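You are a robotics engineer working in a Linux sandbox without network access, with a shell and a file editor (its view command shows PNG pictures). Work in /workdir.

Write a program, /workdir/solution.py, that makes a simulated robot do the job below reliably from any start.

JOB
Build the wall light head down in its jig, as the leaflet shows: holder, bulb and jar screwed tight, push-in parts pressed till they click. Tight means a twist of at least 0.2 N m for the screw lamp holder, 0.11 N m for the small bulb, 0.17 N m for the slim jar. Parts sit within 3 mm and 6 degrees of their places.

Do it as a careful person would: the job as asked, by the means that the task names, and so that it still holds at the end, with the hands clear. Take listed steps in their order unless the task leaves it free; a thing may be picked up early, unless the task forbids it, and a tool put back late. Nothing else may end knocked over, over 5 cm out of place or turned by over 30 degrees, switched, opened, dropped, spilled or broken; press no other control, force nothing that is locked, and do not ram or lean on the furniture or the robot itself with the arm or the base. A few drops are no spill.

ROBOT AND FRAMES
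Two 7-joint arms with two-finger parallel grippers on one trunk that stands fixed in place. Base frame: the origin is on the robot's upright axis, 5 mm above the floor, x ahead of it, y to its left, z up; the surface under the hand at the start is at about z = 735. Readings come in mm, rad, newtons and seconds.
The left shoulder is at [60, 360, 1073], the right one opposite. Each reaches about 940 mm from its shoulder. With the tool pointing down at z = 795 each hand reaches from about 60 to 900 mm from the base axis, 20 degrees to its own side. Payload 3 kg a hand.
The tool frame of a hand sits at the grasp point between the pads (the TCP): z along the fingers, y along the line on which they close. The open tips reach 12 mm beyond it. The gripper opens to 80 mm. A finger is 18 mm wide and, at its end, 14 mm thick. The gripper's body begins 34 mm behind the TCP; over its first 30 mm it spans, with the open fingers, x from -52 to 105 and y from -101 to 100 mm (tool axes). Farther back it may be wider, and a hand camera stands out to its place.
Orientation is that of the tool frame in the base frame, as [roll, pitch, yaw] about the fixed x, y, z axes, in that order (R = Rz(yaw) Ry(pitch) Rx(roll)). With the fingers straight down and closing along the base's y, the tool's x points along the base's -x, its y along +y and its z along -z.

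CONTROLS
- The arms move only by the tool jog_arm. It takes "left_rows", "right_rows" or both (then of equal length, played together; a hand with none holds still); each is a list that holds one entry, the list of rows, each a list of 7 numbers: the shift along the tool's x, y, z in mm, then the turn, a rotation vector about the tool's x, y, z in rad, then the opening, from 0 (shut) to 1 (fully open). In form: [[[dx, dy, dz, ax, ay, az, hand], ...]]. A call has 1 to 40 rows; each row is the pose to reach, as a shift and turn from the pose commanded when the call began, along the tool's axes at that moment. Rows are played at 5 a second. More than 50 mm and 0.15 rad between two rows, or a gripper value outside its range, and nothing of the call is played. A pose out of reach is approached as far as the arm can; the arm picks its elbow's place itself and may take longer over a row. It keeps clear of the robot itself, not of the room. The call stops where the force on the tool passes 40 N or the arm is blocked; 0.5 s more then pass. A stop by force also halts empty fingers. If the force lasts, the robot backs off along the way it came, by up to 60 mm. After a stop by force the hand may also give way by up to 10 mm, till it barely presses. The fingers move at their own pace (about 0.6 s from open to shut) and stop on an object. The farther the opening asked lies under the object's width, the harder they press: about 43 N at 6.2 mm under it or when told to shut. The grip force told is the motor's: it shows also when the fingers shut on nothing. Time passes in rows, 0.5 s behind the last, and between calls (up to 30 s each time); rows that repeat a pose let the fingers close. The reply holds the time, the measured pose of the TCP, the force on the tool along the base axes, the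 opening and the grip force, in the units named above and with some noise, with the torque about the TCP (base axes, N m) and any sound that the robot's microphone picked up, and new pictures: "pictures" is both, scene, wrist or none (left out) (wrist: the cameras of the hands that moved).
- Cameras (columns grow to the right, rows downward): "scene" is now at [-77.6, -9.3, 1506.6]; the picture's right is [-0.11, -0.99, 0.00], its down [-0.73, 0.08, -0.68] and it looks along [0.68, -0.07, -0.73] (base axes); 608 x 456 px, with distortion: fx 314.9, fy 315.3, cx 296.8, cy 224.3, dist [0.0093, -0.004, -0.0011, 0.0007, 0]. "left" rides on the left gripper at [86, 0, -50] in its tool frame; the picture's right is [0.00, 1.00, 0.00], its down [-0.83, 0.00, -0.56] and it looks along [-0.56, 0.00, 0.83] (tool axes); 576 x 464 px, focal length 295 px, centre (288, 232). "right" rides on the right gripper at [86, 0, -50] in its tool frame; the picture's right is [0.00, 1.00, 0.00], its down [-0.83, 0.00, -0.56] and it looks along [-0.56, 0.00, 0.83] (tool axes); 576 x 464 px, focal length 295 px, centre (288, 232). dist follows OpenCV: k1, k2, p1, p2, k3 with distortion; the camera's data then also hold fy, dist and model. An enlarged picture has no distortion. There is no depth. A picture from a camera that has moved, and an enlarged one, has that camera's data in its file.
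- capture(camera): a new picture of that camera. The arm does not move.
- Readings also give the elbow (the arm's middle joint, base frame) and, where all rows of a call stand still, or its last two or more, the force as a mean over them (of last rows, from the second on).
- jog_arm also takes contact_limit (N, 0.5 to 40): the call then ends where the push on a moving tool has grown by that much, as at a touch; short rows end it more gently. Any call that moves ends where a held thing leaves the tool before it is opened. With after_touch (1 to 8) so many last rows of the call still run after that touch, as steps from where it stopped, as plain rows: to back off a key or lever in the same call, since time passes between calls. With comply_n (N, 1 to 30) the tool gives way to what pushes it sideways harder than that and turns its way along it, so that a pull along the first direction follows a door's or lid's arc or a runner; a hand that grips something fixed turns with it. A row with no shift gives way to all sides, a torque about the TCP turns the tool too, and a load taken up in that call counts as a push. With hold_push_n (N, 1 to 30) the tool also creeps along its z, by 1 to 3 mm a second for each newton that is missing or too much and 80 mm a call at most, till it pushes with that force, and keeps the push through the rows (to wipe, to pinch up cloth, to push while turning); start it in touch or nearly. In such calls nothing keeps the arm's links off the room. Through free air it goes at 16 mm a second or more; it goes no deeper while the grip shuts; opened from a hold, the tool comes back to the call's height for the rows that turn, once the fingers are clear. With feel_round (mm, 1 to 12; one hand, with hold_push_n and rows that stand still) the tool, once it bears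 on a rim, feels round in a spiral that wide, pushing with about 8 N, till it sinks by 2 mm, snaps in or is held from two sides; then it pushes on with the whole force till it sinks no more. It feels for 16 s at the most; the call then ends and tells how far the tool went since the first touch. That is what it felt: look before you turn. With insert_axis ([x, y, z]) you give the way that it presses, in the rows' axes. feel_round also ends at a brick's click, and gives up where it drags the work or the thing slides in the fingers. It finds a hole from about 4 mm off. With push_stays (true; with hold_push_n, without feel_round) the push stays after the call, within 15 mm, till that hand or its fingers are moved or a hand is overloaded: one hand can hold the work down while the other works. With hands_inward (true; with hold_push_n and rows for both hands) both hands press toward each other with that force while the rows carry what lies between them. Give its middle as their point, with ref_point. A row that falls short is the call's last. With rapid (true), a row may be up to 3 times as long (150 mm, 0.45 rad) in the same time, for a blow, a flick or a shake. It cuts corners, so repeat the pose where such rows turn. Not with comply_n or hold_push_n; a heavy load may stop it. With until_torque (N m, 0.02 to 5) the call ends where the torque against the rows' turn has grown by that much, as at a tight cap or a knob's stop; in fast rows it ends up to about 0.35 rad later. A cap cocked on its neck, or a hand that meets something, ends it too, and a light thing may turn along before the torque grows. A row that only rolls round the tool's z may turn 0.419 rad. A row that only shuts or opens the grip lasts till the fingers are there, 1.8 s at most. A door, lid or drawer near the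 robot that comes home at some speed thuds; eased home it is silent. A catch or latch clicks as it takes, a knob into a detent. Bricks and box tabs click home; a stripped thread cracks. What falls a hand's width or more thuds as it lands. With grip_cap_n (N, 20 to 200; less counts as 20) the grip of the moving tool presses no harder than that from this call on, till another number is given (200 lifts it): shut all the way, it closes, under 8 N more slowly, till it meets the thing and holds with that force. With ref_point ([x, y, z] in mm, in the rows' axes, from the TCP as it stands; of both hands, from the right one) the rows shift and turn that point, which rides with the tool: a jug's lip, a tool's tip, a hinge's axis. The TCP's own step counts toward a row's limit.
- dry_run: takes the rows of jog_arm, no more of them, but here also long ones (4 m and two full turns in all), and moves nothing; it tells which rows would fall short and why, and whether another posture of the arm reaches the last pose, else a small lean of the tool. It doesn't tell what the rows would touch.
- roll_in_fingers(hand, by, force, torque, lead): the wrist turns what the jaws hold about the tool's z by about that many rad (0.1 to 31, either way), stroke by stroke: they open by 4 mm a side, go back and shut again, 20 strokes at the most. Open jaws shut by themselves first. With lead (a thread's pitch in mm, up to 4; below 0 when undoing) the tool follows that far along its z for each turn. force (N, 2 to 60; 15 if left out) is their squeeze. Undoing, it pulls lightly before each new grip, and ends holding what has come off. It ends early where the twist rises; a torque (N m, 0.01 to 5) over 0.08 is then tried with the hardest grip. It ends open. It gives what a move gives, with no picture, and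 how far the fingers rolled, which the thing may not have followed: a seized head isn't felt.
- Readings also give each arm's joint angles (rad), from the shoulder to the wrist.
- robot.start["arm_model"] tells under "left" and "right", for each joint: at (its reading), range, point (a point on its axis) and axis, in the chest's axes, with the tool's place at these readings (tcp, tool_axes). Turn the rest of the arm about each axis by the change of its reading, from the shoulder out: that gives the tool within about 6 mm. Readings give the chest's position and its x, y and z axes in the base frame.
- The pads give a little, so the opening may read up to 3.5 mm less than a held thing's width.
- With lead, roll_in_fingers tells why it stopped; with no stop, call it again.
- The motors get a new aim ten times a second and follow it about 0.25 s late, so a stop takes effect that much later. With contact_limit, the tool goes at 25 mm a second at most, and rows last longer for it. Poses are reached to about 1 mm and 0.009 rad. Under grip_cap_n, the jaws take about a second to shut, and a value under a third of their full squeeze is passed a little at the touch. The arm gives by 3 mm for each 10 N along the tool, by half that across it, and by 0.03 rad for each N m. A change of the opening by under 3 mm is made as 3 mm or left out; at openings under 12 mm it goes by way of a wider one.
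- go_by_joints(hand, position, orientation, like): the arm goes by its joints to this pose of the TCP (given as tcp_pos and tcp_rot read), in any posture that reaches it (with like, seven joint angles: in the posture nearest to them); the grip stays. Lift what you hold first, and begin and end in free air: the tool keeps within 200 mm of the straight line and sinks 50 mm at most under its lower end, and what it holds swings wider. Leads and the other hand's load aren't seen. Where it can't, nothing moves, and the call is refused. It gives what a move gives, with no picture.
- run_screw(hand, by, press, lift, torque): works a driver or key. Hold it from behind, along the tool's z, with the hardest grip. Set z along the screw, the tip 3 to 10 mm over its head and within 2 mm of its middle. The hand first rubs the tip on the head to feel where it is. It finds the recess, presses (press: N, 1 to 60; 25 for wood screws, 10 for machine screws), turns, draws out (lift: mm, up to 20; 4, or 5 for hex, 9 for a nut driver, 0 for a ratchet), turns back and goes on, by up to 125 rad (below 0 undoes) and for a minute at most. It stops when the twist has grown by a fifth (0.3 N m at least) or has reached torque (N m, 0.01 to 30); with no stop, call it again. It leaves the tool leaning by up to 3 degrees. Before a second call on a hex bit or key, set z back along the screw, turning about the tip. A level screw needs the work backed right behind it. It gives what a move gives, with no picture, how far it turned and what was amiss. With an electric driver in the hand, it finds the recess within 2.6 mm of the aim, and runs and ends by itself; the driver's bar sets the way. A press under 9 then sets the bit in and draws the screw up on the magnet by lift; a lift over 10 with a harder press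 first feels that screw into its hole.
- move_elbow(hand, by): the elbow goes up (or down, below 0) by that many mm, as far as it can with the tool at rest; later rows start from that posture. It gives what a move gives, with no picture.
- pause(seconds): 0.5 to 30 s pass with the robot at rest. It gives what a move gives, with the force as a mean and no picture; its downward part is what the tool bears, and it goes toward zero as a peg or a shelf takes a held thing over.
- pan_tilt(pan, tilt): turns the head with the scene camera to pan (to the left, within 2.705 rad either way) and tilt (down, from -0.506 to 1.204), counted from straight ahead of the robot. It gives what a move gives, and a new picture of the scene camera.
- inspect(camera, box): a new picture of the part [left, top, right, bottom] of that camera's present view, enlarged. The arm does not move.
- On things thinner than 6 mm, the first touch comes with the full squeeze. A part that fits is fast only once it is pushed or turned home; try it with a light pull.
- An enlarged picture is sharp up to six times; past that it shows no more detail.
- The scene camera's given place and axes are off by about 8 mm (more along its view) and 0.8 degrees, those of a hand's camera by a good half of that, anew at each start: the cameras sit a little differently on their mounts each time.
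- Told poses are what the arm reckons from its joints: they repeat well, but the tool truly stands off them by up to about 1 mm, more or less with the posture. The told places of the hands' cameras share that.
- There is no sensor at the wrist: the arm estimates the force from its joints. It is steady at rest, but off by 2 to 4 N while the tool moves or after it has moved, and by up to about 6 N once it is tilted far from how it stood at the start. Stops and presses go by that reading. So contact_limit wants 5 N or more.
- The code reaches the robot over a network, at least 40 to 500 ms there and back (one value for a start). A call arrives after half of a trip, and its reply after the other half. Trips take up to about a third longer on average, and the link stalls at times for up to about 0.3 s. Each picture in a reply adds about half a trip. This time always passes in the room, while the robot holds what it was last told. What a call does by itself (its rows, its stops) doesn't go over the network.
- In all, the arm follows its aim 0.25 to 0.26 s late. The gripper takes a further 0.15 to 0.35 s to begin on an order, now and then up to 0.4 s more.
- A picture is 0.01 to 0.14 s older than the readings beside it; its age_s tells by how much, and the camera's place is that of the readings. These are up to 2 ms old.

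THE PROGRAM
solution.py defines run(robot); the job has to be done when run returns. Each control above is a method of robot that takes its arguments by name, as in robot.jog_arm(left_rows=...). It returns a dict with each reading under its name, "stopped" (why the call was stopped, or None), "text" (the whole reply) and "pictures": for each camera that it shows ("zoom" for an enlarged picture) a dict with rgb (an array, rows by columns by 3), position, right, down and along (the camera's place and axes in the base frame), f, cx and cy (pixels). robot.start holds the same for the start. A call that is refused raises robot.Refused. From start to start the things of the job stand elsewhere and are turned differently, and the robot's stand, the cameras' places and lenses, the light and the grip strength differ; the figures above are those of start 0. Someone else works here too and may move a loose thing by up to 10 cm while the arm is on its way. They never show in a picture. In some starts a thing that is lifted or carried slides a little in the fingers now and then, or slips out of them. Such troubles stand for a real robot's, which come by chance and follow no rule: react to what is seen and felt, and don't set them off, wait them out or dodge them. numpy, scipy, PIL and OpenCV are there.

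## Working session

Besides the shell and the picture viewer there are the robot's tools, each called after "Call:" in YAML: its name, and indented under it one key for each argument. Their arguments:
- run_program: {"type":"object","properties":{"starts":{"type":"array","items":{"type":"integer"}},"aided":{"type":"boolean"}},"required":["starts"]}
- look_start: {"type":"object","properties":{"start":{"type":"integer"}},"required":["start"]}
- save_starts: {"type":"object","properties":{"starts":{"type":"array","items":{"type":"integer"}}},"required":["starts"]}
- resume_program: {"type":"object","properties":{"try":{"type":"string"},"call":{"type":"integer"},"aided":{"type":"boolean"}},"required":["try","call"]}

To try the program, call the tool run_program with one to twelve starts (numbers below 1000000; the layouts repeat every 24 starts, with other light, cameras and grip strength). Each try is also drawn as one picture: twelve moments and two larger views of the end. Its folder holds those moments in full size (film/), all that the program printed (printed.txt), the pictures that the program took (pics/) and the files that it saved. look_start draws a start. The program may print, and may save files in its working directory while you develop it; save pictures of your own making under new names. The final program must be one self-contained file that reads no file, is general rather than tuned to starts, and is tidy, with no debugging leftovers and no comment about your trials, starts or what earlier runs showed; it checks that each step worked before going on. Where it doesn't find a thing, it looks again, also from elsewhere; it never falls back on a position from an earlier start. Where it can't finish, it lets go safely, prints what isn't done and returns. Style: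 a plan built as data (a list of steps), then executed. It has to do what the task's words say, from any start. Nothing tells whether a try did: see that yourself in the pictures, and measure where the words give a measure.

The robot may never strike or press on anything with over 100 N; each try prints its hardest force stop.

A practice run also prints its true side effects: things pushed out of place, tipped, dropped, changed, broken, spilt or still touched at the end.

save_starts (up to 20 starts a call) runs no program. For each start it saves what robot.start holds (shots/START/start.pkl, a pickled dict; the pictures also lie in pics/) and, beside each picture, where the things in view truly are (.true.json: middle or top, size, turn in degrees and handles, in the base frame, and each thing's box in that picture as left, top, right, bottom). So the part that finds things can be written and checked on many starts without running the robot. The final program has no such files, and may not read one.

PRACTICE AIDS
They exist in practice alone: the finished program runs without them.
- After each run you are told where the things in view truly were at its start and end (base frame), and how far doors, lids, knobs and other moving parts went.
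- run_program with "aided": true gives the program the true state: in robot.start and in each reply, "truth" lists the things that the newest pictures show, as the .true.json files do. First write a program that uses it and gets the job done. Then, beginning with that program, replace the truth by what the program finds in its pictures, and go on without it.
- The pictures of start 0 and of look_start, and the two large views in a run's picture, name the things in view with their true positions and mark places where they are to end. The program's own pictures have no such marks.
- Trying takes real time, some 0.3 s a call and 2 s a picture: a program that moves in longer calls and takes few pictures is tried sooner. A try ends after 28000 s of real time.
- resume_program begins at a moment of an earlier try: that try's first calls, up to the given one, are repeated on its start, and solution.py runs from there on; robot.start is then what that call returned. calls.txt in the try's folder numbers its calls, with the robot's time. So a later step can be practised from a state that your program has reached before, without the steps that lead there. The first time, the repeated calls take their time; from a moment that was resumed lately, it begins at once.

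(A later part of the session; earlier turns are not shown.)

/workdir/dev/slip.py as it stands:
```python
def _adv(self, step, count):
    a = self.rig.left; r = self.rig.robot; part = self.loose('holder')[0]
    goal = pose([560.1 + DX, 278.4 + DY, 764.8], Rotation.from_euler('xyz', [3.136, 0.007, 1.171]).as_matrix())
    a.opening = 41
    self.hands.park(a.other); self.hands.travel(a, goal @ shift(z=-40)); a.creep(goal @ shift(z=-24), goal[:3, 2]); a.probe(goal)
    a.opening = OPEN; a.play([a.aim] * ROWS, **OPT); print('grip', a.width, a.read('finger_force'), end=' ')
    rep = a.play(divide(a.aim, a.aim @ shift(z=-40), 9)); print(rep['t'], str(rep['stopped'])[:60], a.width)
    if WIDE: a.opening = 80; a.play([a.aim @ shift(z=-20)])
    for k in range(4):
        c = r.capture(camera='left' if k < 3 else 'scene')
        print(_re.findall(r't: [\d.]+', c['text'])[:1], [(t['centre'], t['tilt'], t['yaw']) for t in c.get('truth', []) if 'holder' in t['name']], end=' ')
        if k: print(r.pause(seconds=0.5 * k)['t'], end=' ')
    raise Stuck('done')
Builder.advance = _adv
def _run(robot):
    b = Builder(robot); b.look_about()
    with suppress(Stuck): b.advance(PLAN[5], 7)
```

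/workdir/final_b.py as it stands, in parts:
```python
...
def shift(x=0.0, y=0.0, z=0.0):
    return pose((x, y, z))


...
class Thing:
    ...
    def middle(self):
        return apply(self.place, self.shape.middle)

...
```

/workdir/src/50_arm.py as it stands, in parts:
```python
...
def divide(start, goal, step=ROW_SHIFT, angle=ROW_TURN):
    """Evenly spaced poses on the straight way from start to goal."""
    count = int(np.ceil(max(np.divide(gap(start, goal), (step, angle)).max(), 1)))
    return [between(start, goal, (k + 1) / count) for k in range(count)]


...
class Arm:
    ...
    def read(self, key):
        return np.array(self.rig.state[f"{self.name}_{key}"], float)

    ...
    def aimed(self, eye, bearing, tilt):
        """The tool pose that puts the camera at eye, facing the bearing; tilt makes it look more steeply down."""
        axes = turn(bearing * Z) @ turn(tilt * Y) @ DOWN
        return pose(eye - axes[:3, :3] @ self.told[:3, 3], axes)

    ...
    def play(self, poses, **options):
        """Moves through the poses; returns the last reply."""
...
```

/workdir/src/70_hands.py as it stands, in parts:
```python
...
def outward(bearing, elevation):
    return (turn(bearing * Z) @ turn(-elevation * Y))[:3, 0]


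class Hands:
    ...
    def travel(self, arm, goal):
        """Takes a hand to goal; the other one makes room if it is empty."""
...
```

```bash
cd /workdir && cat src/50_arm.py && ./lg 049_start155 5 | head -40
```

```text
# ---------------------------------------------------------------- the arms

PALM = Shape(Block(WHITE, (-22, 22), (-101, 101), (-64, -34)), Block(WHITE, (-32, 32), (-103, 103), (-108, -64)),
             Block(BLACK, (-53, -22), (-16, 16), (-80, -42)), Block(BLACK, (70, 106), (-22, 22), (-82, -38)),
             Block(BLACK, (30, 95), (-20, 20), (-115, -78)),
             Lathe(WHITE, [(0, -260), (48, -260), (48, -108), (0, -108)]), step=5)
FINGER = Shape(Block(BLACK, (-9, 9), (0, 14), (-6, 12)), Block(WHITE, (-10.5, 10.5), (3, 20), (-18, -6)),
               Block(WHITE, (-10.5, 10.5), (6, 26), (-34, -18)), step=2)
OCTAGON = np.array([(0, -1), (0.42, -1), (1, -0.42), (1, 0.42), (0.42, 1), (0, 1)])
BALL, BERTH = (Shape(Lathe(WHITE, radius * OCTAGON), step=radius / 4.7) for radius in (66, 100))
WIDEST = 80.0
ROW_SHIFT, ROW_TURN, ROW_DROP = 45.0, 0.14, 18.0


def divide(start, goal, step=ROW_SHIFT, angle=ROW_TURN):
    """Evenly spaced poses on the straight way from start to goal."""
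    count = int(np.ceil(max(np.divide(gap(start, goal), (step, angle)).max(), 1)))
    return [between(start, goal, (k + 1) / count) for k in range(count)]


def paced(poses, pace):
    """As few rows as trace the way through the poses, at a share of the greatest speed and slower on the way down."""
    fine = [step for a, b in zip(poses, poses[1:]) for step in divide(a, b, 4, 0.02)]
    rows = [poses[0]]
    for here, ahead in zip(fine, fine[1:]):
        if np.greater([*gap(rows[-1], ahead), (rows[-1] - ahead)[2, 3]], (pace * ROW_SHIFT, ROW_TURN, ROW_DROP)).any():
            rows.append(here)
    return rows[1:] + fine[-1:] * 2


def joined(first, second, axis):
    """Two pictures side by side, with the brighter one dimmed to match at the seam."""
    gain = np.median((np.take(first, -1, axis) + 1.0) / (np.take(second, 0, axis) + 1.0), axis=0)
    return np.concatenate([first * np.minimum(1 / gain, 1), second * np.minimum(gain, 1)], axis=axis)


def hand_at(tool, width):
    aside = shift(y=width / 2)
    return [Thing("finger", FINGER, tool @ aside), Thing("finger", FINGER, tool @ turn(PI * Z) @ aside),
            Thing("palm", PALM, tool)]


class Rig:
    """The robot with its newest readings; fastened is set when a part is heard to click or felt to be tight."""

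    def __init__(self, robot):
        self.robot, self.state = robot, dict(robot.start)
        self.left, self.right = self.arms = Arm(self, "left", 1), Arm(self, "right", -1)
        self.left.other, self.right.other = self.right, self.left
        self.fastened = False

    def call(self, control, **arguments):
        holds = [arm.hold if arm.held else None for arm in self.arms]
        try:
            reply = getattr(self.robot, control)(**arguments)
            self.state.update(reply)
        except self.robot.Refused as refusal:
            raise Trouble(f"{control} was refused: {refusal}") from refusal
        finally:
            for arm, hold in zip(self.arms, holds):
                if f"{arm.name}_rows" in arguments or arguments.get("hand") == arm.name:
                    arm.take_note(hold)
        self.fastened |= any(sign in reply["text"] for sign in ("snap", "click", "rose to the torque asked"))
        for arm in self.arms:
            told = f"({arm.name} hand): the held thing left" in reply["text"]
            if arm.held and (told or arm.width < max(arm.held_width - 9, 0.8)):
                raise Dropped(f"the {arm.held.name} slipped out of the {arm.name} hand")
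        return reply


class Arm:
    """One arm with its gripper and its camera."""

    def __init__(self, rig, name, side):
        self.rig, self.name, self.side = rig, name, side
        chest = pose(rig.state["chest position"], Rotation.from_matrix(np.array(rig.state["chest axes"]).T).as_matrix())
        self.chain = Chain(rig.state["arm_model"][name], chest)
        self.opening, self.other, self.mount = WIDEST, None, Offset()
        self.aim, self.held, self.held_width = self.pose, None, 0.0
        self.shunned = []  # tool poses at which the present step went wrong
        self.caught = False  # whether moving the hand would drag the lamp out of the jig
        self.first = View(rig.state["pictures"][name], self.mount, Offset(), [])
        self.told = inv(self.pose) @ self.first.told

    def read(self, key):
        return np.array(self.rig.state[f"{self.name}_{key}"], float)

    @property
    def pose(self):
        return pose(self.read("tcp_pos"), Rotation.from_euler("xyz", self.read("tcp_rot")).as_matrix())

    @property
    def joints(self):
        return self.read("joint angles")

    @property
    def twist(self):
        return abs(self.joints[2])

    @property
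    def width(self):
        return float(self.read("grip_width"))

    @property
    def eye(self):
        return (self.pose @ self.told)[:3, 3]

    @property
    def hold(self):
        """The tool's pose in the frame of the thing that it holds."""
        return inv(self.held.place) @ self.pose

    def links(self, tool, joints, ball=BALL):
        """Balls that cover the arm from its foot to the hand."""
        (own,), (points,), (axes,) = self.chain.forward(joints)
        upper = [*np.linspace(points[1] - 200 * Z, points[1], 3), *np.linspace(points[1], points[3], 4)[1:-1]]
        lower = [*np.linspace(points[3], points[5], 6)[:-1], points[5] + 45 * axes[5], points[5] - 45 * axes[5],
                 apply(own, -245 * Z)]
        return [Thing("arm", ball, pose(middle)) for middle in [*upper, *lower + (tool - own)[:3, 3]]]

    def ground(self):
        """What the other arm has to keep off: this one, with a wide berth round its elbow and forearm."""
        return self.body() + self.links(self.pose, self.joints, BERTH)[4:]

    def body(self, tool=None, joints=None):
        """The forearm, the hand and what it holds: as they stand, or with the tool at the given pose."""
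        tool, joints = self.pose if tool is None else tool, self.joints if joints is None else joints
        carried = [self.held.at(tool @ inv(self.hold))] if self.held else []
        return hand_at(tool, max(self.width, self.opening)) + carried + self.links(tool, joints)

    def crosses(self, tool, joints):
        """Whether the arm would lie over or under the other one."""
        own, other = (np.array([part.middle[:2] for part in parts]) for parts in
                      (self.body(tool, joints), self.other.links(self.other.pose, self.other.joints)))
        return np.linalg.norm(own[:, None] - other, axis=2).min() < 150

    def aimed(self, eye, bearing, tilt):
        """The tool pose that puts the camera at eye, facing the bearing; tilt makes it look more steeply down."""
        axes = turn(bearing * Z) @ turn(tilt * Y) @ DOWN
        return pose(eye - axes[:3, :3] @ self.told[:3, 3], axes)

    def rows(self, poses):
        steps = [inv(self.aim) @ goal for goal in poses]
        return {f"{self.name}_rows": [[[*step[:3, 3].tolist(), *rotvec(step).tolist(), float(self.opening / WIDEST)]
                                       for step in steps]]}

    def would_meet(self, poses):
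        """Whether the robot itself is in the way."""
        return "would meet" in self.rig.robot.dry_run(**self.rows(poses[:40]))["text"]

    def play(self, poses, **options):
        """Moves through the poses; returns the last reply."""
        for first in range(0, len(poses), 40):
            batch = poses[first:first + 40]
            rows, self.aim = self.rows(batch), batch[-1]
            reply = self.rig.call("jog_arm", **rows, **options)
            if reply["stopped"]:
                break
        return reply

    def take_note(self, hold):
        """After a call: reckons what pose is commanded, which the joints' friction hides, and where the load is."""
        close = np.less(gap(self.aim, self.pose), (1.6, 0.015)).all()
        self.aim = between(self.pose, self.aim, 0.65 * close)
        if self.held:
            self.held.place = self.pose @ inv(hold)

    def follow(self, poses, **options):
        reply = self.play(poses, **options)
        if reply["stopped"] or (np.array(gap(self.pose, poses[-1])) > (15, 0.1)).any():
            raise Trouble(f"the {self.name} hand fell short: {reply['stopped']}")

    def line(self, goal, step=20):
        self.follow(divide(self.aim, goal, step))

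    def creep(self, goal, way):
        """Comes up to goal along a direction, in ever shorter legs till the tool is well on that line."""
        for back in (2.5, 1.2, 0.5, 0):
            self.line(pose(-back * way) @ goal, 10)
            if norm(np.cross((goal - self.pose)[:3, 3], way)) < 0.4 or self.read("ft_force") @ way < -8:
                break

    def probe(self, goal, force=7, step=4):
        """Moves towards goal till something is touched; returns how far it still is."""
        self.play(divide(self.aim, goal, step), contact_limit=force)
        return gap(self.pose, goal)[0]

    def grip(self, opening):
        self.opening = min(opening, WIDEST)
        self.play([self.aim] * 3)

    def swung(self, joints):
        """How far the elbow stands aside from the line from shoulder to wrist."""
        shoulder, elbow, wrist = self.chain.forward(joints)[1][0, 1::2]
        return abs((elbow - shoulder) @ unit(np.cross(Z, wrist - shoulder)))

    def leg(self, route):
        """The first poses of a route, up to where the elbow will have swung aside."""
        joints = self.joints
        for count, goal in enumerate(route, 1):
            joints = self.chain.track(goal, joints, 3)[0]
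            if count >= 3 and self.swung(joints) > 80:
                return route[:count]
        return route

    def raise_elbow(self):
        """Brings the elbow up again if it has gone straight or swung aside."""
        if self.joints[3] < STRAIGHT:
            self.change_posture()
        if self.swung(self.joints) > 70:
            self.rig.call("move_elbow", hand=self.name, by=100)

    def change_posture(self):
        """Takes up the easiest posture for about the present pose, which has to be in free air."""
        goal = self.chain.within_reach(self.pose, self.joints)
        (posture,), _ = self.chain.solve(goal)
        with suppress(Trouble):
            self.rig.call("go_by_joints", hand=self.name, position=goal[:3, 3].tolist(),
                          orientation=self.read("tcp_rot").tolist(), like=posture.tolist())

    def sweep(self, goal, joints):
        """Poses and postures on a straight line to a goal and its posture, turning the way that the joints allow."""
        count = max(gap(self.pose, goal)[0] / 25, np.abs(joints - self.joints).max() / 0.2)
        shares = np.linspace(0, 1, int(count) + 2)[:, None]
        postures = self.joints + shares * (joints - self.joints)
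        poses = self.chain.forward(postures)[0]
        poses[:, :3, 3] = self.pose[:3, 3] + shares * (goal - self.pose)[:3, 3]
        poses[0], poses[-1] = self.pose, goal
        return poses, postures

    def view(self, picture, slack):
        hands = [piece for arm in self.rig.arms for piece in hand_at(arm.pose, arm.width)]
        return View(picture, self.mount, slack, hands)

    def enlarge(self, box):
        return self.rig.call("inspect", camera=self.name, box=[int(edge) for edge in box])["pictures"]["zoom"]

    def overview(self):
        """All that the camera sees, put together from four enlarged quarters."""
        half = self.first.size // 2
        tiles = [[self.enlarge([*half * (i, j), *half * (i + 1, j + 1)]) for i in (0, 1)] for j in (0, 1)]
        upper, lower = (joined(left["rgb"], right["rgb"], 1) for left, right in tiles)
        return self.view({**tiles[0][0], "rgb": joined(upper, lower, 0)}, Offset())

    def close_ups(self, *balls):
        """Enlarged pictures of those balls, each a middle and a radius, that lie in the camera's field."""
        views, slack, size = [], Offset(), self.first.size
        for point, radius in balls:
            local = apply(inv(self.pose @ self.told @ self.mount.place), point)
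            half = size * np.clip(self.first.f * radius * norm(local) / max(local[2], 1) ** 2 / size[1], 1 / 11.5, 0.5)
            if local[2] > 20 and self.first.inside(self.first.pixels(local), -half[1] / 2):
                middle = np.clip(self.first.pixels(local), half, size - half)
                views.append(self.view(self.enlarge([*middle - half, *middle + half]), slack))
        return views
514 ===== step 5 holder t=680 cpu=307
530 m053 holder 3 share 0.88 moved [ 2.8 -2.2 0. ] 0.8deg
530 pick -> (3.59 left <559.6 277.5 764.4|0.1 -0.0 66.9> (G(w27 t-90 z6) 41.00 <0.0 0.0 0.0|0.0 0.0 0.0>))
536 m054 holder 1 share 0.83 moved [0.4 0.7 0.4] 0.5deg
540 grip left 0 -> 25.40 33.30
541 # DROP jog_arm stopped in row 5 (left hand): the held thing left the tool; the commanded pose is now the measured one 0.00 79.70
541 TROUBLE pick_up the holder slipped out of the left hand
541 look_for holder holder
543 # jog_arm left {} {'heard': 'thud'} F [-0.6 -0.7 -3.5] w 79.70
544 # jog_arm left {} {'heard': 'thud, thud'} F [ 0.3 -0.8 -2.7] w 79.70
824 TROUBLE locate the holder was not found
```

```bash
cd /workdir && ./rd 049_start155 left 536-542; ./sl "DX=0.4; DY=0.92; WIDE=0"
```

```text
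537 717.7 [560.3 278.8 791.4] [-3.138 0.01 1.171] F [0.2 -2.2 -0.9] w 40.9 
538 718.6 [560.2 278.0 789.7] [-3.138 0.009 1.171] F [0.4 -1.3 -1.7] w 40.9 
539 720.7 [560.1 278.4 764.8] [3.136 0.007 1.171] F [-0.6 -0.6 0.3] w 40.9 
540 722.4 [560.1 278.4 764.7] [3.136 0.009 1.171] F [-0.6 -0.5 0.2] w 25.4 
```

Call:
resume_program:
  try: "049_start155"
  call: 514
  aided: true

```text
start 155: the program ran to its end; ended at 699 s after 15 calls; force stops 0; side effects: wl holder is still touched; picture: runs/052_start155/film.png
truly, at the start (base frame, mm): lamp jig middle [717.0, -158.0, 786.0], turned -47.0 degrees; cone hood middle [756.0, 216.0, 821.0], turned -95.0 degrees; centring disc middle [752.0, 32.0, 756.0], turned 87.0 degrees; centring disc middle [624.0, 25.0, 756.0], turned -17.0 degrees; spacer tube middle [555.0, 219.0, 768.0], turned 62.0 degrees; drilled lid middle [631.0, 254.0, 754.0], turned -95.0 degrees; sealing sleeve middle [586.0, 139.0, 757.0], turned -105.0 degrees; bracket pipe middle [742.0, -379.0, 801.0], turned 17.0 degrees; wall plate middle [599.0, -525.0, 796.0], turned -93.0 degrees; screw lamp holder middle [552.0, 267.0, 760.0], turned -60.0 degrees; small bulb middle [513.0, 102.0, 762.0], turned -90.0 degrees; slim jar middle [712.0, -518.0, 772.0], turned 52.0 degrees; trim collar middle [603.0, -349.0, 759.0], turned -93.0 degrees; lever connector middle [445.0, -464.0, 747.0], turned 168.0 degrees; lever connector middle [502.0, -349.0, 763.0], turned 8.0 degrees; bracket cover middle [577.0, -462.0, 766.0], turned 103.0 degrees
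truly, at the end (base frame, mm): lamp jig middle [717.0, -158.0, 786.0], turned -47.0 degrees; cone hood middle [710.0, -151.0, 830.0], turned -46.0 degrees; centring disc middle [710.0, -151.0, 881.0], turned 84.0 degrees; centring disc middle [710.0, -151.0, 817.0], turned -89.0 degrees; spacer tube middle [709.0, -151.0, 849.0], turned -79.0 degrees; drilled lid middle [710.0, -151.0, 899.0], turned -41.0 degrees; sealing sleeve middle [586.0, 139.0, 757.0], turned -105.0 degrees; bracket pipe middle [742.0, -379.0, 801.0], turned 17.0 degrees; wall plate middle [599.0, -525.0, 796.0], turned -93.0 degrees; screw lamp holder middle [554.0, 266.0, 799.0], turned -23.0 degrees; small bulb middle [696.0, 150.0, 760.0], turned 151.0 degrees; slim jar middle [712.0, -518.0, 772.0], turned 52.0 degrees; trim collar middle [603.0, -349.0, 759.0], turned -93.0 degrees; lever connector middle [445.0, -464.0, 747.0], turned 168.0 degrees; lever connector middle [502.0, -349.0, 763.0], turned 8.0 degrees; bracket cover middle [577.0, -462.0, 766.0], turned 103.0 degrees
grip 25.4 32.7 693.4 None 25.4
[] [([554.0, 266.0, 800.0], 90, -23.0)] [] [([554.0, 266.0, 800.0], 90, -23.0)] 695.0 [] [([554.0, 266.0, 799.0], 90, -23.0)] 696.9 [] [([554.0, 266.0, 799.0], 90, -23.0)] 699.3 step -1 t 693 cpu 1 MB 103
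```

```bash
cd /workdir && ./tx 049_start155 541 542 543 | cut -c1-700; grep -n "DROP" runs/049_start160/log.txt runs/046_start142/log.txt | cut -c1-200; cat src/70_hands.py
```

```text
543 jog_arm {} t: 725.6 ; heard: thud
runs/049_start160/log.txt:124: 236    # DROP jog_arm stopped in row 5 (left hand): the held thing left the tool; the commanded pose is now the measured one 0.00 80.00
runs/049_start160/log.txt:231: 388    # DROP jog_arm stopped in row 5 (left hand): the held thing left the tool; the commanded pose is now the measured one 0.00 80.00
runs/049_start160/log.txt:331: 542    # DROP jog_arm stopped in row 5 (left hand): the held thing left the tool; the commanded pose is now the measured one 0.00 79.60
runs/046_start142/log.txt:623: 805    # DROP jog_arm stopped in row 5 (right hand): the held thing left the tool; the commanded pose is now the measured one 79.70 0.00
runs/046_start142/log.txt:917:1147    # DROP jog_arm stopped in row 5 (right hand): the held thing left the tool; the commanded pose is now the measured one 80.00 27.00


# ---------------------------------------------------------------- getting about and looking

MARGIN, TRUNK_CLEARANCE = 18.0, 200.0

# Where the left camera stands from the jig for an overview, its bearing and its tilt; the right one mirrors them.
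OUTLOOKS = [((-210, 130, 380), 0, 0.35), ((-270, 0, 250), 0, -0.45), ((-25, -150, 300), 1.4, 0),
            ((-20, 0, 330), 0, 0.5), ((60, 36, 300), -2.6, 0.2), ((-25, 150, 300), -1.4, 0),
            ((-30, 400, 330), -1.4, 0), ((-30, 300, 380), 0, 0.15), ((-210, 330, 380), 0, 0.4)]


def outward(bearing, elevation):
    return (turn(bearing * Z) @ turn(-elevation * Y))[:3, 0]


class Hands:
    """Takes the hands from place to place clear of everything, and looks with their cameras."""

    def __init__(self, rig, bench):
        self.rig, self.bench = rig, bench

    def obstacles(self):
        return self.bench.besides(*(arm.held for arm in self.rig.arms))

    def route(self, arm, goal):
        """A way to goal over all that stands between; None if it is out of reach or the other arm is in the way."""
        (posture,), (cost,) = arm.chain.solve(goal)
        if np.isinf(cost):
            return None
        poses, postures = arm.sweep(goal, posture)
        obstacles = [thing for thing in self.obstacles() if thing.shape is not SURROUNDINGS]
        other = arm.other.ground() + self.bench.surroundings
        for tool, joints in zip(poses, postures):
            while room_between(arm.body(tool, joints), obstacles, MARGIN) < MARGIN:
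                tool[2, 3] += 15
                tool[:2, 3] = arm.chain.within_reach(tool, joints)[:2, 3]
        heights = cv2.dilate(poses[:, 2, 3].copy(), np.ones(3)).ravel()
        poses[:, 2, 3] = np.minimum(np.maximum.accumulate(heights), np.maximum.accumulate(heights[::-1])[::-1])
        poses = [arm.chain.within_reach(tool, joints) for tool, joints in zip(poses, postures)]
        rooms = [room_between(arm.body(tool, joints), other, MARGIN) for tool, joints in zip(poses, postures)]
        rows = paced([arm.pose, *poses, goal], 0.6 if arm.held else 1.0)
        tight = min(rooms) < max(min(rooms[0], rooms[-1]) - 6, min(rooms[0], 4))
        return None if tight or arm.would_meet(rows) else rows

    def travel(self, arm, goal):
        """Takes a hand to goal; the other one makes room if it is empty."""
        route = self.route(arm, goal)
        if not arm.other.held and (route is None or arm.crosses(goal, arm.chain.solve(goal)[0])):
            self.park(arm.other)
            route = self.route(arm, goal)
        if route is None:
            self.park(arm)
            route = self.route(arm, goal)
        self.drive(arm, route)

    def drive(self, arm, route):
        """Follows a route with the elbow up, in legs that are the shorter the nearer the elbow is to the wall."""
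        if route is None:
            raise Trouble(f"there is no free way for the {arm.name} hand")
        arm.raise_elbow()
        while route:
            room = min([thing.distance(arm.read("elbow")[None], 900) for thing in self.bench.surroundings], default=200)
            leg = arm.leg(route[:max(3, int((room - 100) / 20))])
            arm.follow(leg)
            arm.raise_elbow()
            route = route[len(leg):]

    def parking(self, arm):
        aside = max(400, arm.side * self.bench.middle[1] + 520) if self.bench.stack else 400
        return arm.aimed(np.array([430, arm.side * aside, self.bench.height + 380]), 0, 0.2)

    def park(self, arm):
        """Takes a hand to its own side, edging away from the other arm first where that is needed."""
        if arm.caught or gap(arm.pose, self.parking(arm))[0] < 10:
            return
        route = self.route(arm, self.parking(arm))
        for way in (arm.side * Y, -arm.pose[:3, 2], Z, X, arm.side * Y, Z):
            escape = route is None and self.route(arm, pose(90 * way) @ arm.pose)
            if escape:
                self.drive(arm, escape)
                route = self.route(arm, self.parking(arm))
        self.drive(arm, route)
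        if arm.twist > 0.9 and not arm.held:
            arm.change_posture()

    def ease_arms(self):
        for arm in self.rig.arms:
            if arm.twist > 1.5 and not arm.held:
                with suppress(Trouble):
                    self.park(arm)

    def overview(self, arm, eye, bearing, tilt):
        """The clues in an overview from about there; none if the arm cannot get there."""
        inward = unit((arm.chain.points[0] - eye) * (1, 1, 0))
        goals = [arm.aimed(eye + way * inward, bearing, tilt) for way in (0, 50, -50, 100, -100)]
        costs = arm.chain.solve(goals)[1] + 0.7 * np.arange(len(goals))
        if np.isinf(costs.min()):
            return []
        try:
            self.travel(arm, goals[costs.argmin()])
        except Trouble:
            return []
        return [Clues(arm.overview())]

    def find_jig(self):
        """Looks for the jig from one place after another; tells whether it showed."""
        for arm in self.rig.arms:
            self.park(arm)
        for x, arm in itertools.product((420, 520), self.rig.arms):
            clues = self.overview(arm, np.array([x, arm.side * 120, self.bench.height + 390]), 0, 0.3)
            if clues and self.bench.begin(clues):
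                return True
        return False

    def look_round(self, point):
        """The clues in overviews of the table round a point."""
        arm, clues = self.nearer(point), []
        arm.opening = WIDEST
        for bearing in (0, 1.2, 2.4, -1.2, -2.4):
            eye = np.array([*point[:2], self.bench.height + 330]) - 120 * outward(bearing, 0)
            clues += self.overview(arm, eye, bearing, 0.2)
        return clues

    def survey(self):
        """The clues in overviews of the whole table, taken with both cameras."""
        clues = []
        for arm in self.rig.arms:
            self.park(arm.other)
            for eye, bearing, tilt in OUTLOOKS:
                eye = self.bench.middle + np.multiply(eye, (1, arm.side, 1))
                clues += self.overview(arm, eye, arm.side * bearing, tilt)
        return clues

    def vantages(self, arm, points, eyes, distances):
        """Tool poses and postures that show the points from another side than the eyes do, the best first."""
        target, hiding = points.mean(axis=0), self.bench.things + arm.other.body()[:3]
        spots = []
        for bearing, elevation, far in itertools.product(spread(0, 2 * PI, PI / 7), (0.25, 0.55, 0.95), distances):
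            out = outward(bearing, elevation)
            across = min([norm(np.cross(out, unit(eye - target))) for eye in eyes], default=1)
            if (target + far * out)[0] > TRUNK_CLEARANCE:
                spots.append((in_sight(target + far * out, points, hiding).mean() * min(across, 0.9) * (1 - far / 2000)
                              * (1 - 0.4 * abs(elevation - 0.55)), bearing, elevation, far))
        spots = sorted(spots, reverse=True)[:50]
        goals, costs, rolls = [], [], (0, 0.9, -0.9, 1.8, -1.8, PI)
        for (worth, bearing, elevation, far), roll, dip in itertools.product(spots, rolls, (0, 0.4)):
            facing = turn(bearing * Z) @ turn(-(elevation + PI / 2) * Y) @ turn((roll - PI / 2) * Z) @ turn(dip * X)
            goals.append(pose(target + far * outward(bearing, elevation), facing) @ inv(arm.told))
            costs.append(5 * (1 - worth / max(spots[0][0], 0.01)))
        postures, effort = arm.chain.solve(goals)
        costs = costs + effort + 0.25 * np.abs(postures - arm.joints).max(axis=1)
        return [(goals[k], postures[k]) for k in costs.argsort() if np.isfinite(costs[k])]

    def watch(self, arm, points, eyes=(), keep_out=()):
        """Takes an empty hand to where its camera shows the points well; tells whether there is such a place."""
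        obstacles = self.obstacles() + arm.other.ground() + list(keep_out)
        free = (goal for distances in ((210, 310), (430,), (560,))
                for goal, joints in self.vantages(arm, points[sample(len(points), 40)], eyes, distances)
                if not arm.crosses(goal, joints) and room_between(arm.body(goal, joints), obstacles, 27) >= 27)
        for goal in itertools.islice(free, 12):
            with suppress(Trouble):
                self.drive(arm, self.route(arm, goal))
                return True
        return False

    def close_ups(self, arm, thing, count, views=()):
        """Adds close-ups of a thing from so many more sides to the views."""
        views = list(views)
        for _ in range(count):
            if self.watch(arm, apply(thing.place, thing.shape.points), [view.camera[:3, 3] for view in views]):
                views += arm.close_ups((thing.middle, thing.shape.radius + 12))
        return views

    def nearer(self, point):
        """The nearer of the empty hands."""
        return min(self.rig.arms, key=lambda arm: (bool(arm.held), norm(point - arm.chain.points[0])))
```

```bash
cd /workdir && python3 - <<'E'
s=open('dev/slip.py').read()
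s=s.replace("    if WIDE: a.opening = 80; a.play([a.aim @ shift(z=-20)])\n","""    print('tcp', a.read('tcp_pos'))
    if WIDE == 1: a.opening = 80; a.play([a.aim @ shift(z=-20)])
    if WIDE == 3: a.play(divide(a.aim, a.aim @ shift(z=-40), 9))
    if WIDE >= 2:
        self.bench.things.remove(part); a.opening = 80
        eye = np.array([*part.middle[:2], self.bench.height + 330]) - 120 * outward(0, 0)
        self.hands.travel(a, a.aimed(eye, 0, 0.2))
""")
open('dev/slip.py','w').write(s)
E
./sl "WIDE=2"
```

```text
(no output)
```

Call:
resume_program:
  try: "049_start155"
  call: 514
  aided: true

```text
start 155: the program ran to its end; ended at 706 s after 21 calls; force stops 0; side effects: none; picture: runs/053_start155/film.png
truly, at the start (base frame, mm): lamp jig middle [717.0, -158.0, 786.0], turned -47.0 degrees; cone hood middle [756.0, 216.0, 821.0], turned -95.0 degrees; centring disc middle [752.0, 32.0, 756.0], turned 87.0 degrees; centring disc middle [624.0, 25.0, 756.0], turned -17.0 degrees; spacer tube middle [555.0, 219.0, 768.0], turned 62.0 degrees; drilled lid middle [631.0, 254.0, 754.0], turned -95.0 degrees; sealing sleeve middle [586.0, 139.0, 757.0], turned -105.0 degrees; bracket pipe middle [742.0, -379.0, 801.0], turned 17.0 degrees; wall plate middle [599.0, -525.0, 796.0], turned -93.0 degrees; screw lamp holder middle [552.0, 267.0, 760.0], turned -60.0 degrees; small bulb middle [513.0, 102.0, 762.0], turned -90.0 degrees; slim jar middle [712.0, -518.0, 772.0], turned 52.0 degrees; trim collar middle [603.0, -349.0, 759.0], turned -93.0 degrees; lever connector middle [445.0, -464.0, 747.0], turned 168.0 degrees; lever connector middle [502.0, -349.0, 763.0], turned 8.0 degrees; bracket cover middle [577.0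, -462.0, 766.0], turned 103.0 degrees
truly, at the end (base frame, mm): lamp jig middle [717.0, -158.0, 786.0], turned -47.0 degrees; cone hood middle [710.0, -151.0, 830.0], turned -46.0 degrees; centring disc middle [710.0, -151.0, 881.0], turned 84.0 degrees; centring disc middle [710.0, -151.0, 817.0], turned -89.0 degrees; spacer tube middle [709.0, -151.0, 849.0], turned -79.0 degrees; drilled lid middle [710.0, -151.0, 899.0], turned -41.0 degrees; sealing sleeve middle [586.0, 139.0, 757.0], turned -105.0 degrees; bracket pipe middle [742.0, -379.0, 801.0], turned 17.0 degrees; wall plate middle [599.0, -525.0, 796.0], turned -93.0 degrees; screw lamp holder middle [549.0, 254.0, 760.0], turned -14.0 degrees; small bulb middle [696.0, 150.0, 760.0], turned 151.0 degrees; slim jar middle [712.0, -518.0, 772.0], turned 52.0 degrees; trim collar middle [603.0, -349.0, 759.0], turned -93.0 degrees; lever connector middle [445.0, -464.0, 747.0], turned 168.0 degrees; lever connector middle [502.0, -349.0, 763.0], turned 8.0 degrees; bracket cover middle [577.0, -462.0, 766.0], turned 103.0 degrees
grip 26.0 32.7 694.1 None 26.0
tcp [559.4 278.9 804.3]
[] [([549.0, 254.0, 760.0], 90, -14.0)] [] [([549.0, 254.0, 760.0], 90, -14.0)] 701.9 [] [([549.0, 254.0, 760.0], 90, -14.0)] 703.8 [] [([549.0, 254.0, 760.0], 90, -14.0)] 706.2 step -1 t 700 cpu 1 MB 103
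```

```bash
cd /workdir && cat rd; grep -n -E "^ ?(541|543|544) " runs/049_start155/calls.txt | cut -c1-1500; ls runs/049_start155 runs/050_start155; cat runs/050_start155/printed.txt runs/051_start155/printed.txt; cat dev/hook.py | head -70
```

```text
#!/usr/bin/env python3
# rd run hand call... : pose, force, joints of calls
import sys,re
run,hand=sys.argv[1:3]; want=[]
for a in sys.argv[3:]:
    lo,_,hi=a.partition('-'); want+=range(int(lo),int(hi or lo)+1)
for l in open(f'/workdir/runs/{run}/texts.txt'):
    n=int(l.split()[0])
    if n in want:
        g=lambda k:(re.search(hand+'_'+k+r': (\[[^]]*\]|[\d.]+)',l) or [0,''])[1].replace(',','')
        print(n,re.search(r' t: ([\d.]+)',l)[1],g('tcp_pos'),g('tcp_rot'),'F',g('ft_force'),'w',g('grip_width'),g('joint angles') if '-j' in sys.argv[0] else '')
541:541 724.1 s jog_arm
543:543 725.6 s jog_arm
544:544 727.1 s jog_arm
runs/049_start155:
calls.txt
film
film.png
found.pkl
log.txt
m
ov
pics
printed.txt
solution.py
state0.pkl
state1.pkl
state2.pkl
state3.pkl
state4.pkl
state5.pkl
texts.txt

runs/050_start155:
calls.txt
film
film.png
log.txt
m
pics
printed.txt
solution.py
state5.pkl
texts.txt
Trying the holder again: the holder slipped out of the left hand.
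after the holder slipped out of the left hand 722.3 [560.6 278.  804.9] 0.0
Trying the holder again: 't'.
after 't' 722.3 [560.6 278.  804.9] 0.0
Trying the holder again: 't'.
after 't' 722.3 [560.6 278.  804.9] 0.0
Trying the holder again: 't'.
after 't' 722.3 [560.6 278.  804.9] 0.0
Trying the holder again: 't'.
after 't' 722.3 [560.6 278.  804.9] 0.0
Trying the holder again: 't'.
after 't' 722.3 [560.6 278.  804.9] 0.0
Trying the holder again: 't'.
after 't' 722.3 [560.6 278.  804.9] 0.0
Trying the holder again: 't'.
after 't' 722.3 [560.6 278.  804.9] 0.0
Trying the holder again: 't'.
after 't' 722.3 [560.6 278.  804.9] 0.0
Trying the holder again: 't'.
after 't' 722.3 [560.6 278.  804.9] 0.0
Stopped: 't'. Not done: holder, sleeve, pipe, connector, connector, cover, grommet, plate, pin, bulb, jar, collar.
The left hand is not clear: the holder slipped out of the left hand.
step 5 t 720 cpu 27 MB 121
grip 25.4 32.9 693.4 stopped in row 5 (left hand): the held thing left the tool;  0.0
[] [([568.0, 273.0, 760.0], 90, -23.0)] [] [([568.0, 273.0, 760.0], 90, -23.0)] 696.5 [] [([568.0, 273.0, 760.0], 90, -23.0)] 698.4 [] [([568.0, 273.0, 760.0], 90, -23.0)] 700.8 step -1 t 695 cpu 1 MB 103


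# ================================================================ DEV HOOK
import pickle as _pk, time as _tm, re as _re, traceback as _tb, os as _os
np.set_printoptions(precision=2, suppress=True, linewidth=200)
_D = dict(depth=0, calls=0, t=0, n=0, f=None, step=-1, truth=[], builder=None)
def _s(a):
    if isinstance(a, np.ndarray) and a.shape == (4, 4): return '<' + ' '.join(f'{v:.1f}' for v in a[:3, 3]) + '|' + ' '.join(f'{v:.1f}' for v in [*(swing(Z * np.sign(a[2, 2] + 1e-9), a[:3, 2])[:2] / DEG), heading(a) / DEG]) + '>'
    if isinstance(a, np.ndarray): return str(a.round(1)) if a.size < 8 else '.'
    if isinstance(a, (Arm, Thing)): return a.name
    if isinstance(a, Step): return a.part
    if isinstance(a, Grasp): return f'G(w{a.width} t{np.arctan2(a.tool[2, 0], -a.tool[2, 2]) / DEG:.0f} z{a.tool[2, 3]:.0f})'
    if isinstance(a, (float, np.floating)): return f'{a:.2f}'
    if isinstance(a, (tuple, list)): return '(' + ' '.join(map(_s, a)) + ')' if len(a) < 6 else f'[{len(a)}]'
    if isinstance(a, (View, Clues)): return 'v'
    return str(a)[:300]
def note(*a):
    if _D['f'] is None: _D['f'] = open('log.txt', 'a')
    print(f"{_D['calls']:4d} " + ' ' * _D['depth'] + ' '.join(map(_s, a)), file=_D['f'], flush=True)
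def _trace(cls, *names, quiet=False):
    for name in names:
        def make(f, name):
            def g(self, *a, **k):
                if not quiet: note(name, *a)
                _D['depth'] += 1
                try: r = f(self, *a, **k)
                except Trouble as t:
                    if not getattr(t, 'told', 0): note('TROUBLE', name, t); t.told = 1
                    raise
                finally: _D['depth'] -= 1
                if quiet: note(name, *(a if quiet == 2 else ()), '->', r)
                return r
            return g
        if hasattr(cls, name): setattr(cls, name, make(getattr(cls, name), name))
_trace(Builder, *[n for n, f in vars(Builder).items() if callable(f) and n not in 'home aim planner measure measure_held loose balls __init__ offset height attempt roll is_within persist recover tidy_up is_safe'.split()])
_of = Builder.offset
def _off(self, step, part):
    r = _of(self, step, part); f = __import__('sys')._getframe(1)
    if f.f_code.co_name == 'lower': note('probed', r)
    if f.f_back.f_code.co_name == 'is_home': note('verify', 0.0, r)
    return r
Builder.offset = _off
_ln = Arm.line
def _l(self, goal, step=20):
    _ln(self, goal, step)
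    if step == 10: note('  res', (self.pose - goal)[:3, 3], rotvec(self.pose @ inv(goal)) * 1000)
Arm.line = _l
_trace(Arm, 'nothing'); _trace(Planner, 'pick', 'hand_over', 'finishing', 'put_down', 'shove', quiet=True); _trace(Hands, 'watch', quiet=True); _trace(Arm, 'probe', quiet=True)
_wm = Arm.would_meet
def _w(self, poses):
    r = _wm(self, poses); _D['calls'] += 1
    if r: note('WOULD MEET', self.name, poses[-1])
    return r
Arm.would_meet = _w
_lk = likeliest
def likeliest(clues, shape, *a):
    r = _lk(clues, shape, *a); note('find', shape, *r); return r
_call = Rig.call
_STD = None
def _c(self, control, **k):
    _D['calls'] += 1
    try: r = _call(self, control, **k)
    except Dropped: note('# DROP', control, self.state['stopped'], self.left.width, self.right.width); raise
    _D['t'] = r.get('t', _D['t'])
    extra = {a: b for a, b in r.items() if a not in self.robot.start and 'allow a turn' not in a and 'stopped in' not in a and 'so far' not in a and a not in ('stopped', 'text', 'truth', 'pictures')}
    if 'truth' in r: _D['truth'] = r['truth']
    hand = k.get('hand') or ('left' if 'left_rows' in k else 'right')
    opts = {a: b for a, b in k.items() if 'rows' not in a and a != 'insert_axis'}
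    if control in ('move_elbow', 'go_by_joints'): note('ELBOW' if 'elb' in control else 'UNTWIST', hand, np.array(r[hand + '_elbow']), np.array(r[hand + '_joint angles']), r['stopped'])
    if control != 'inspect' and (opts and r['stopped'] or r['stopped'] or any('mean' not in a for a in extra)):
```

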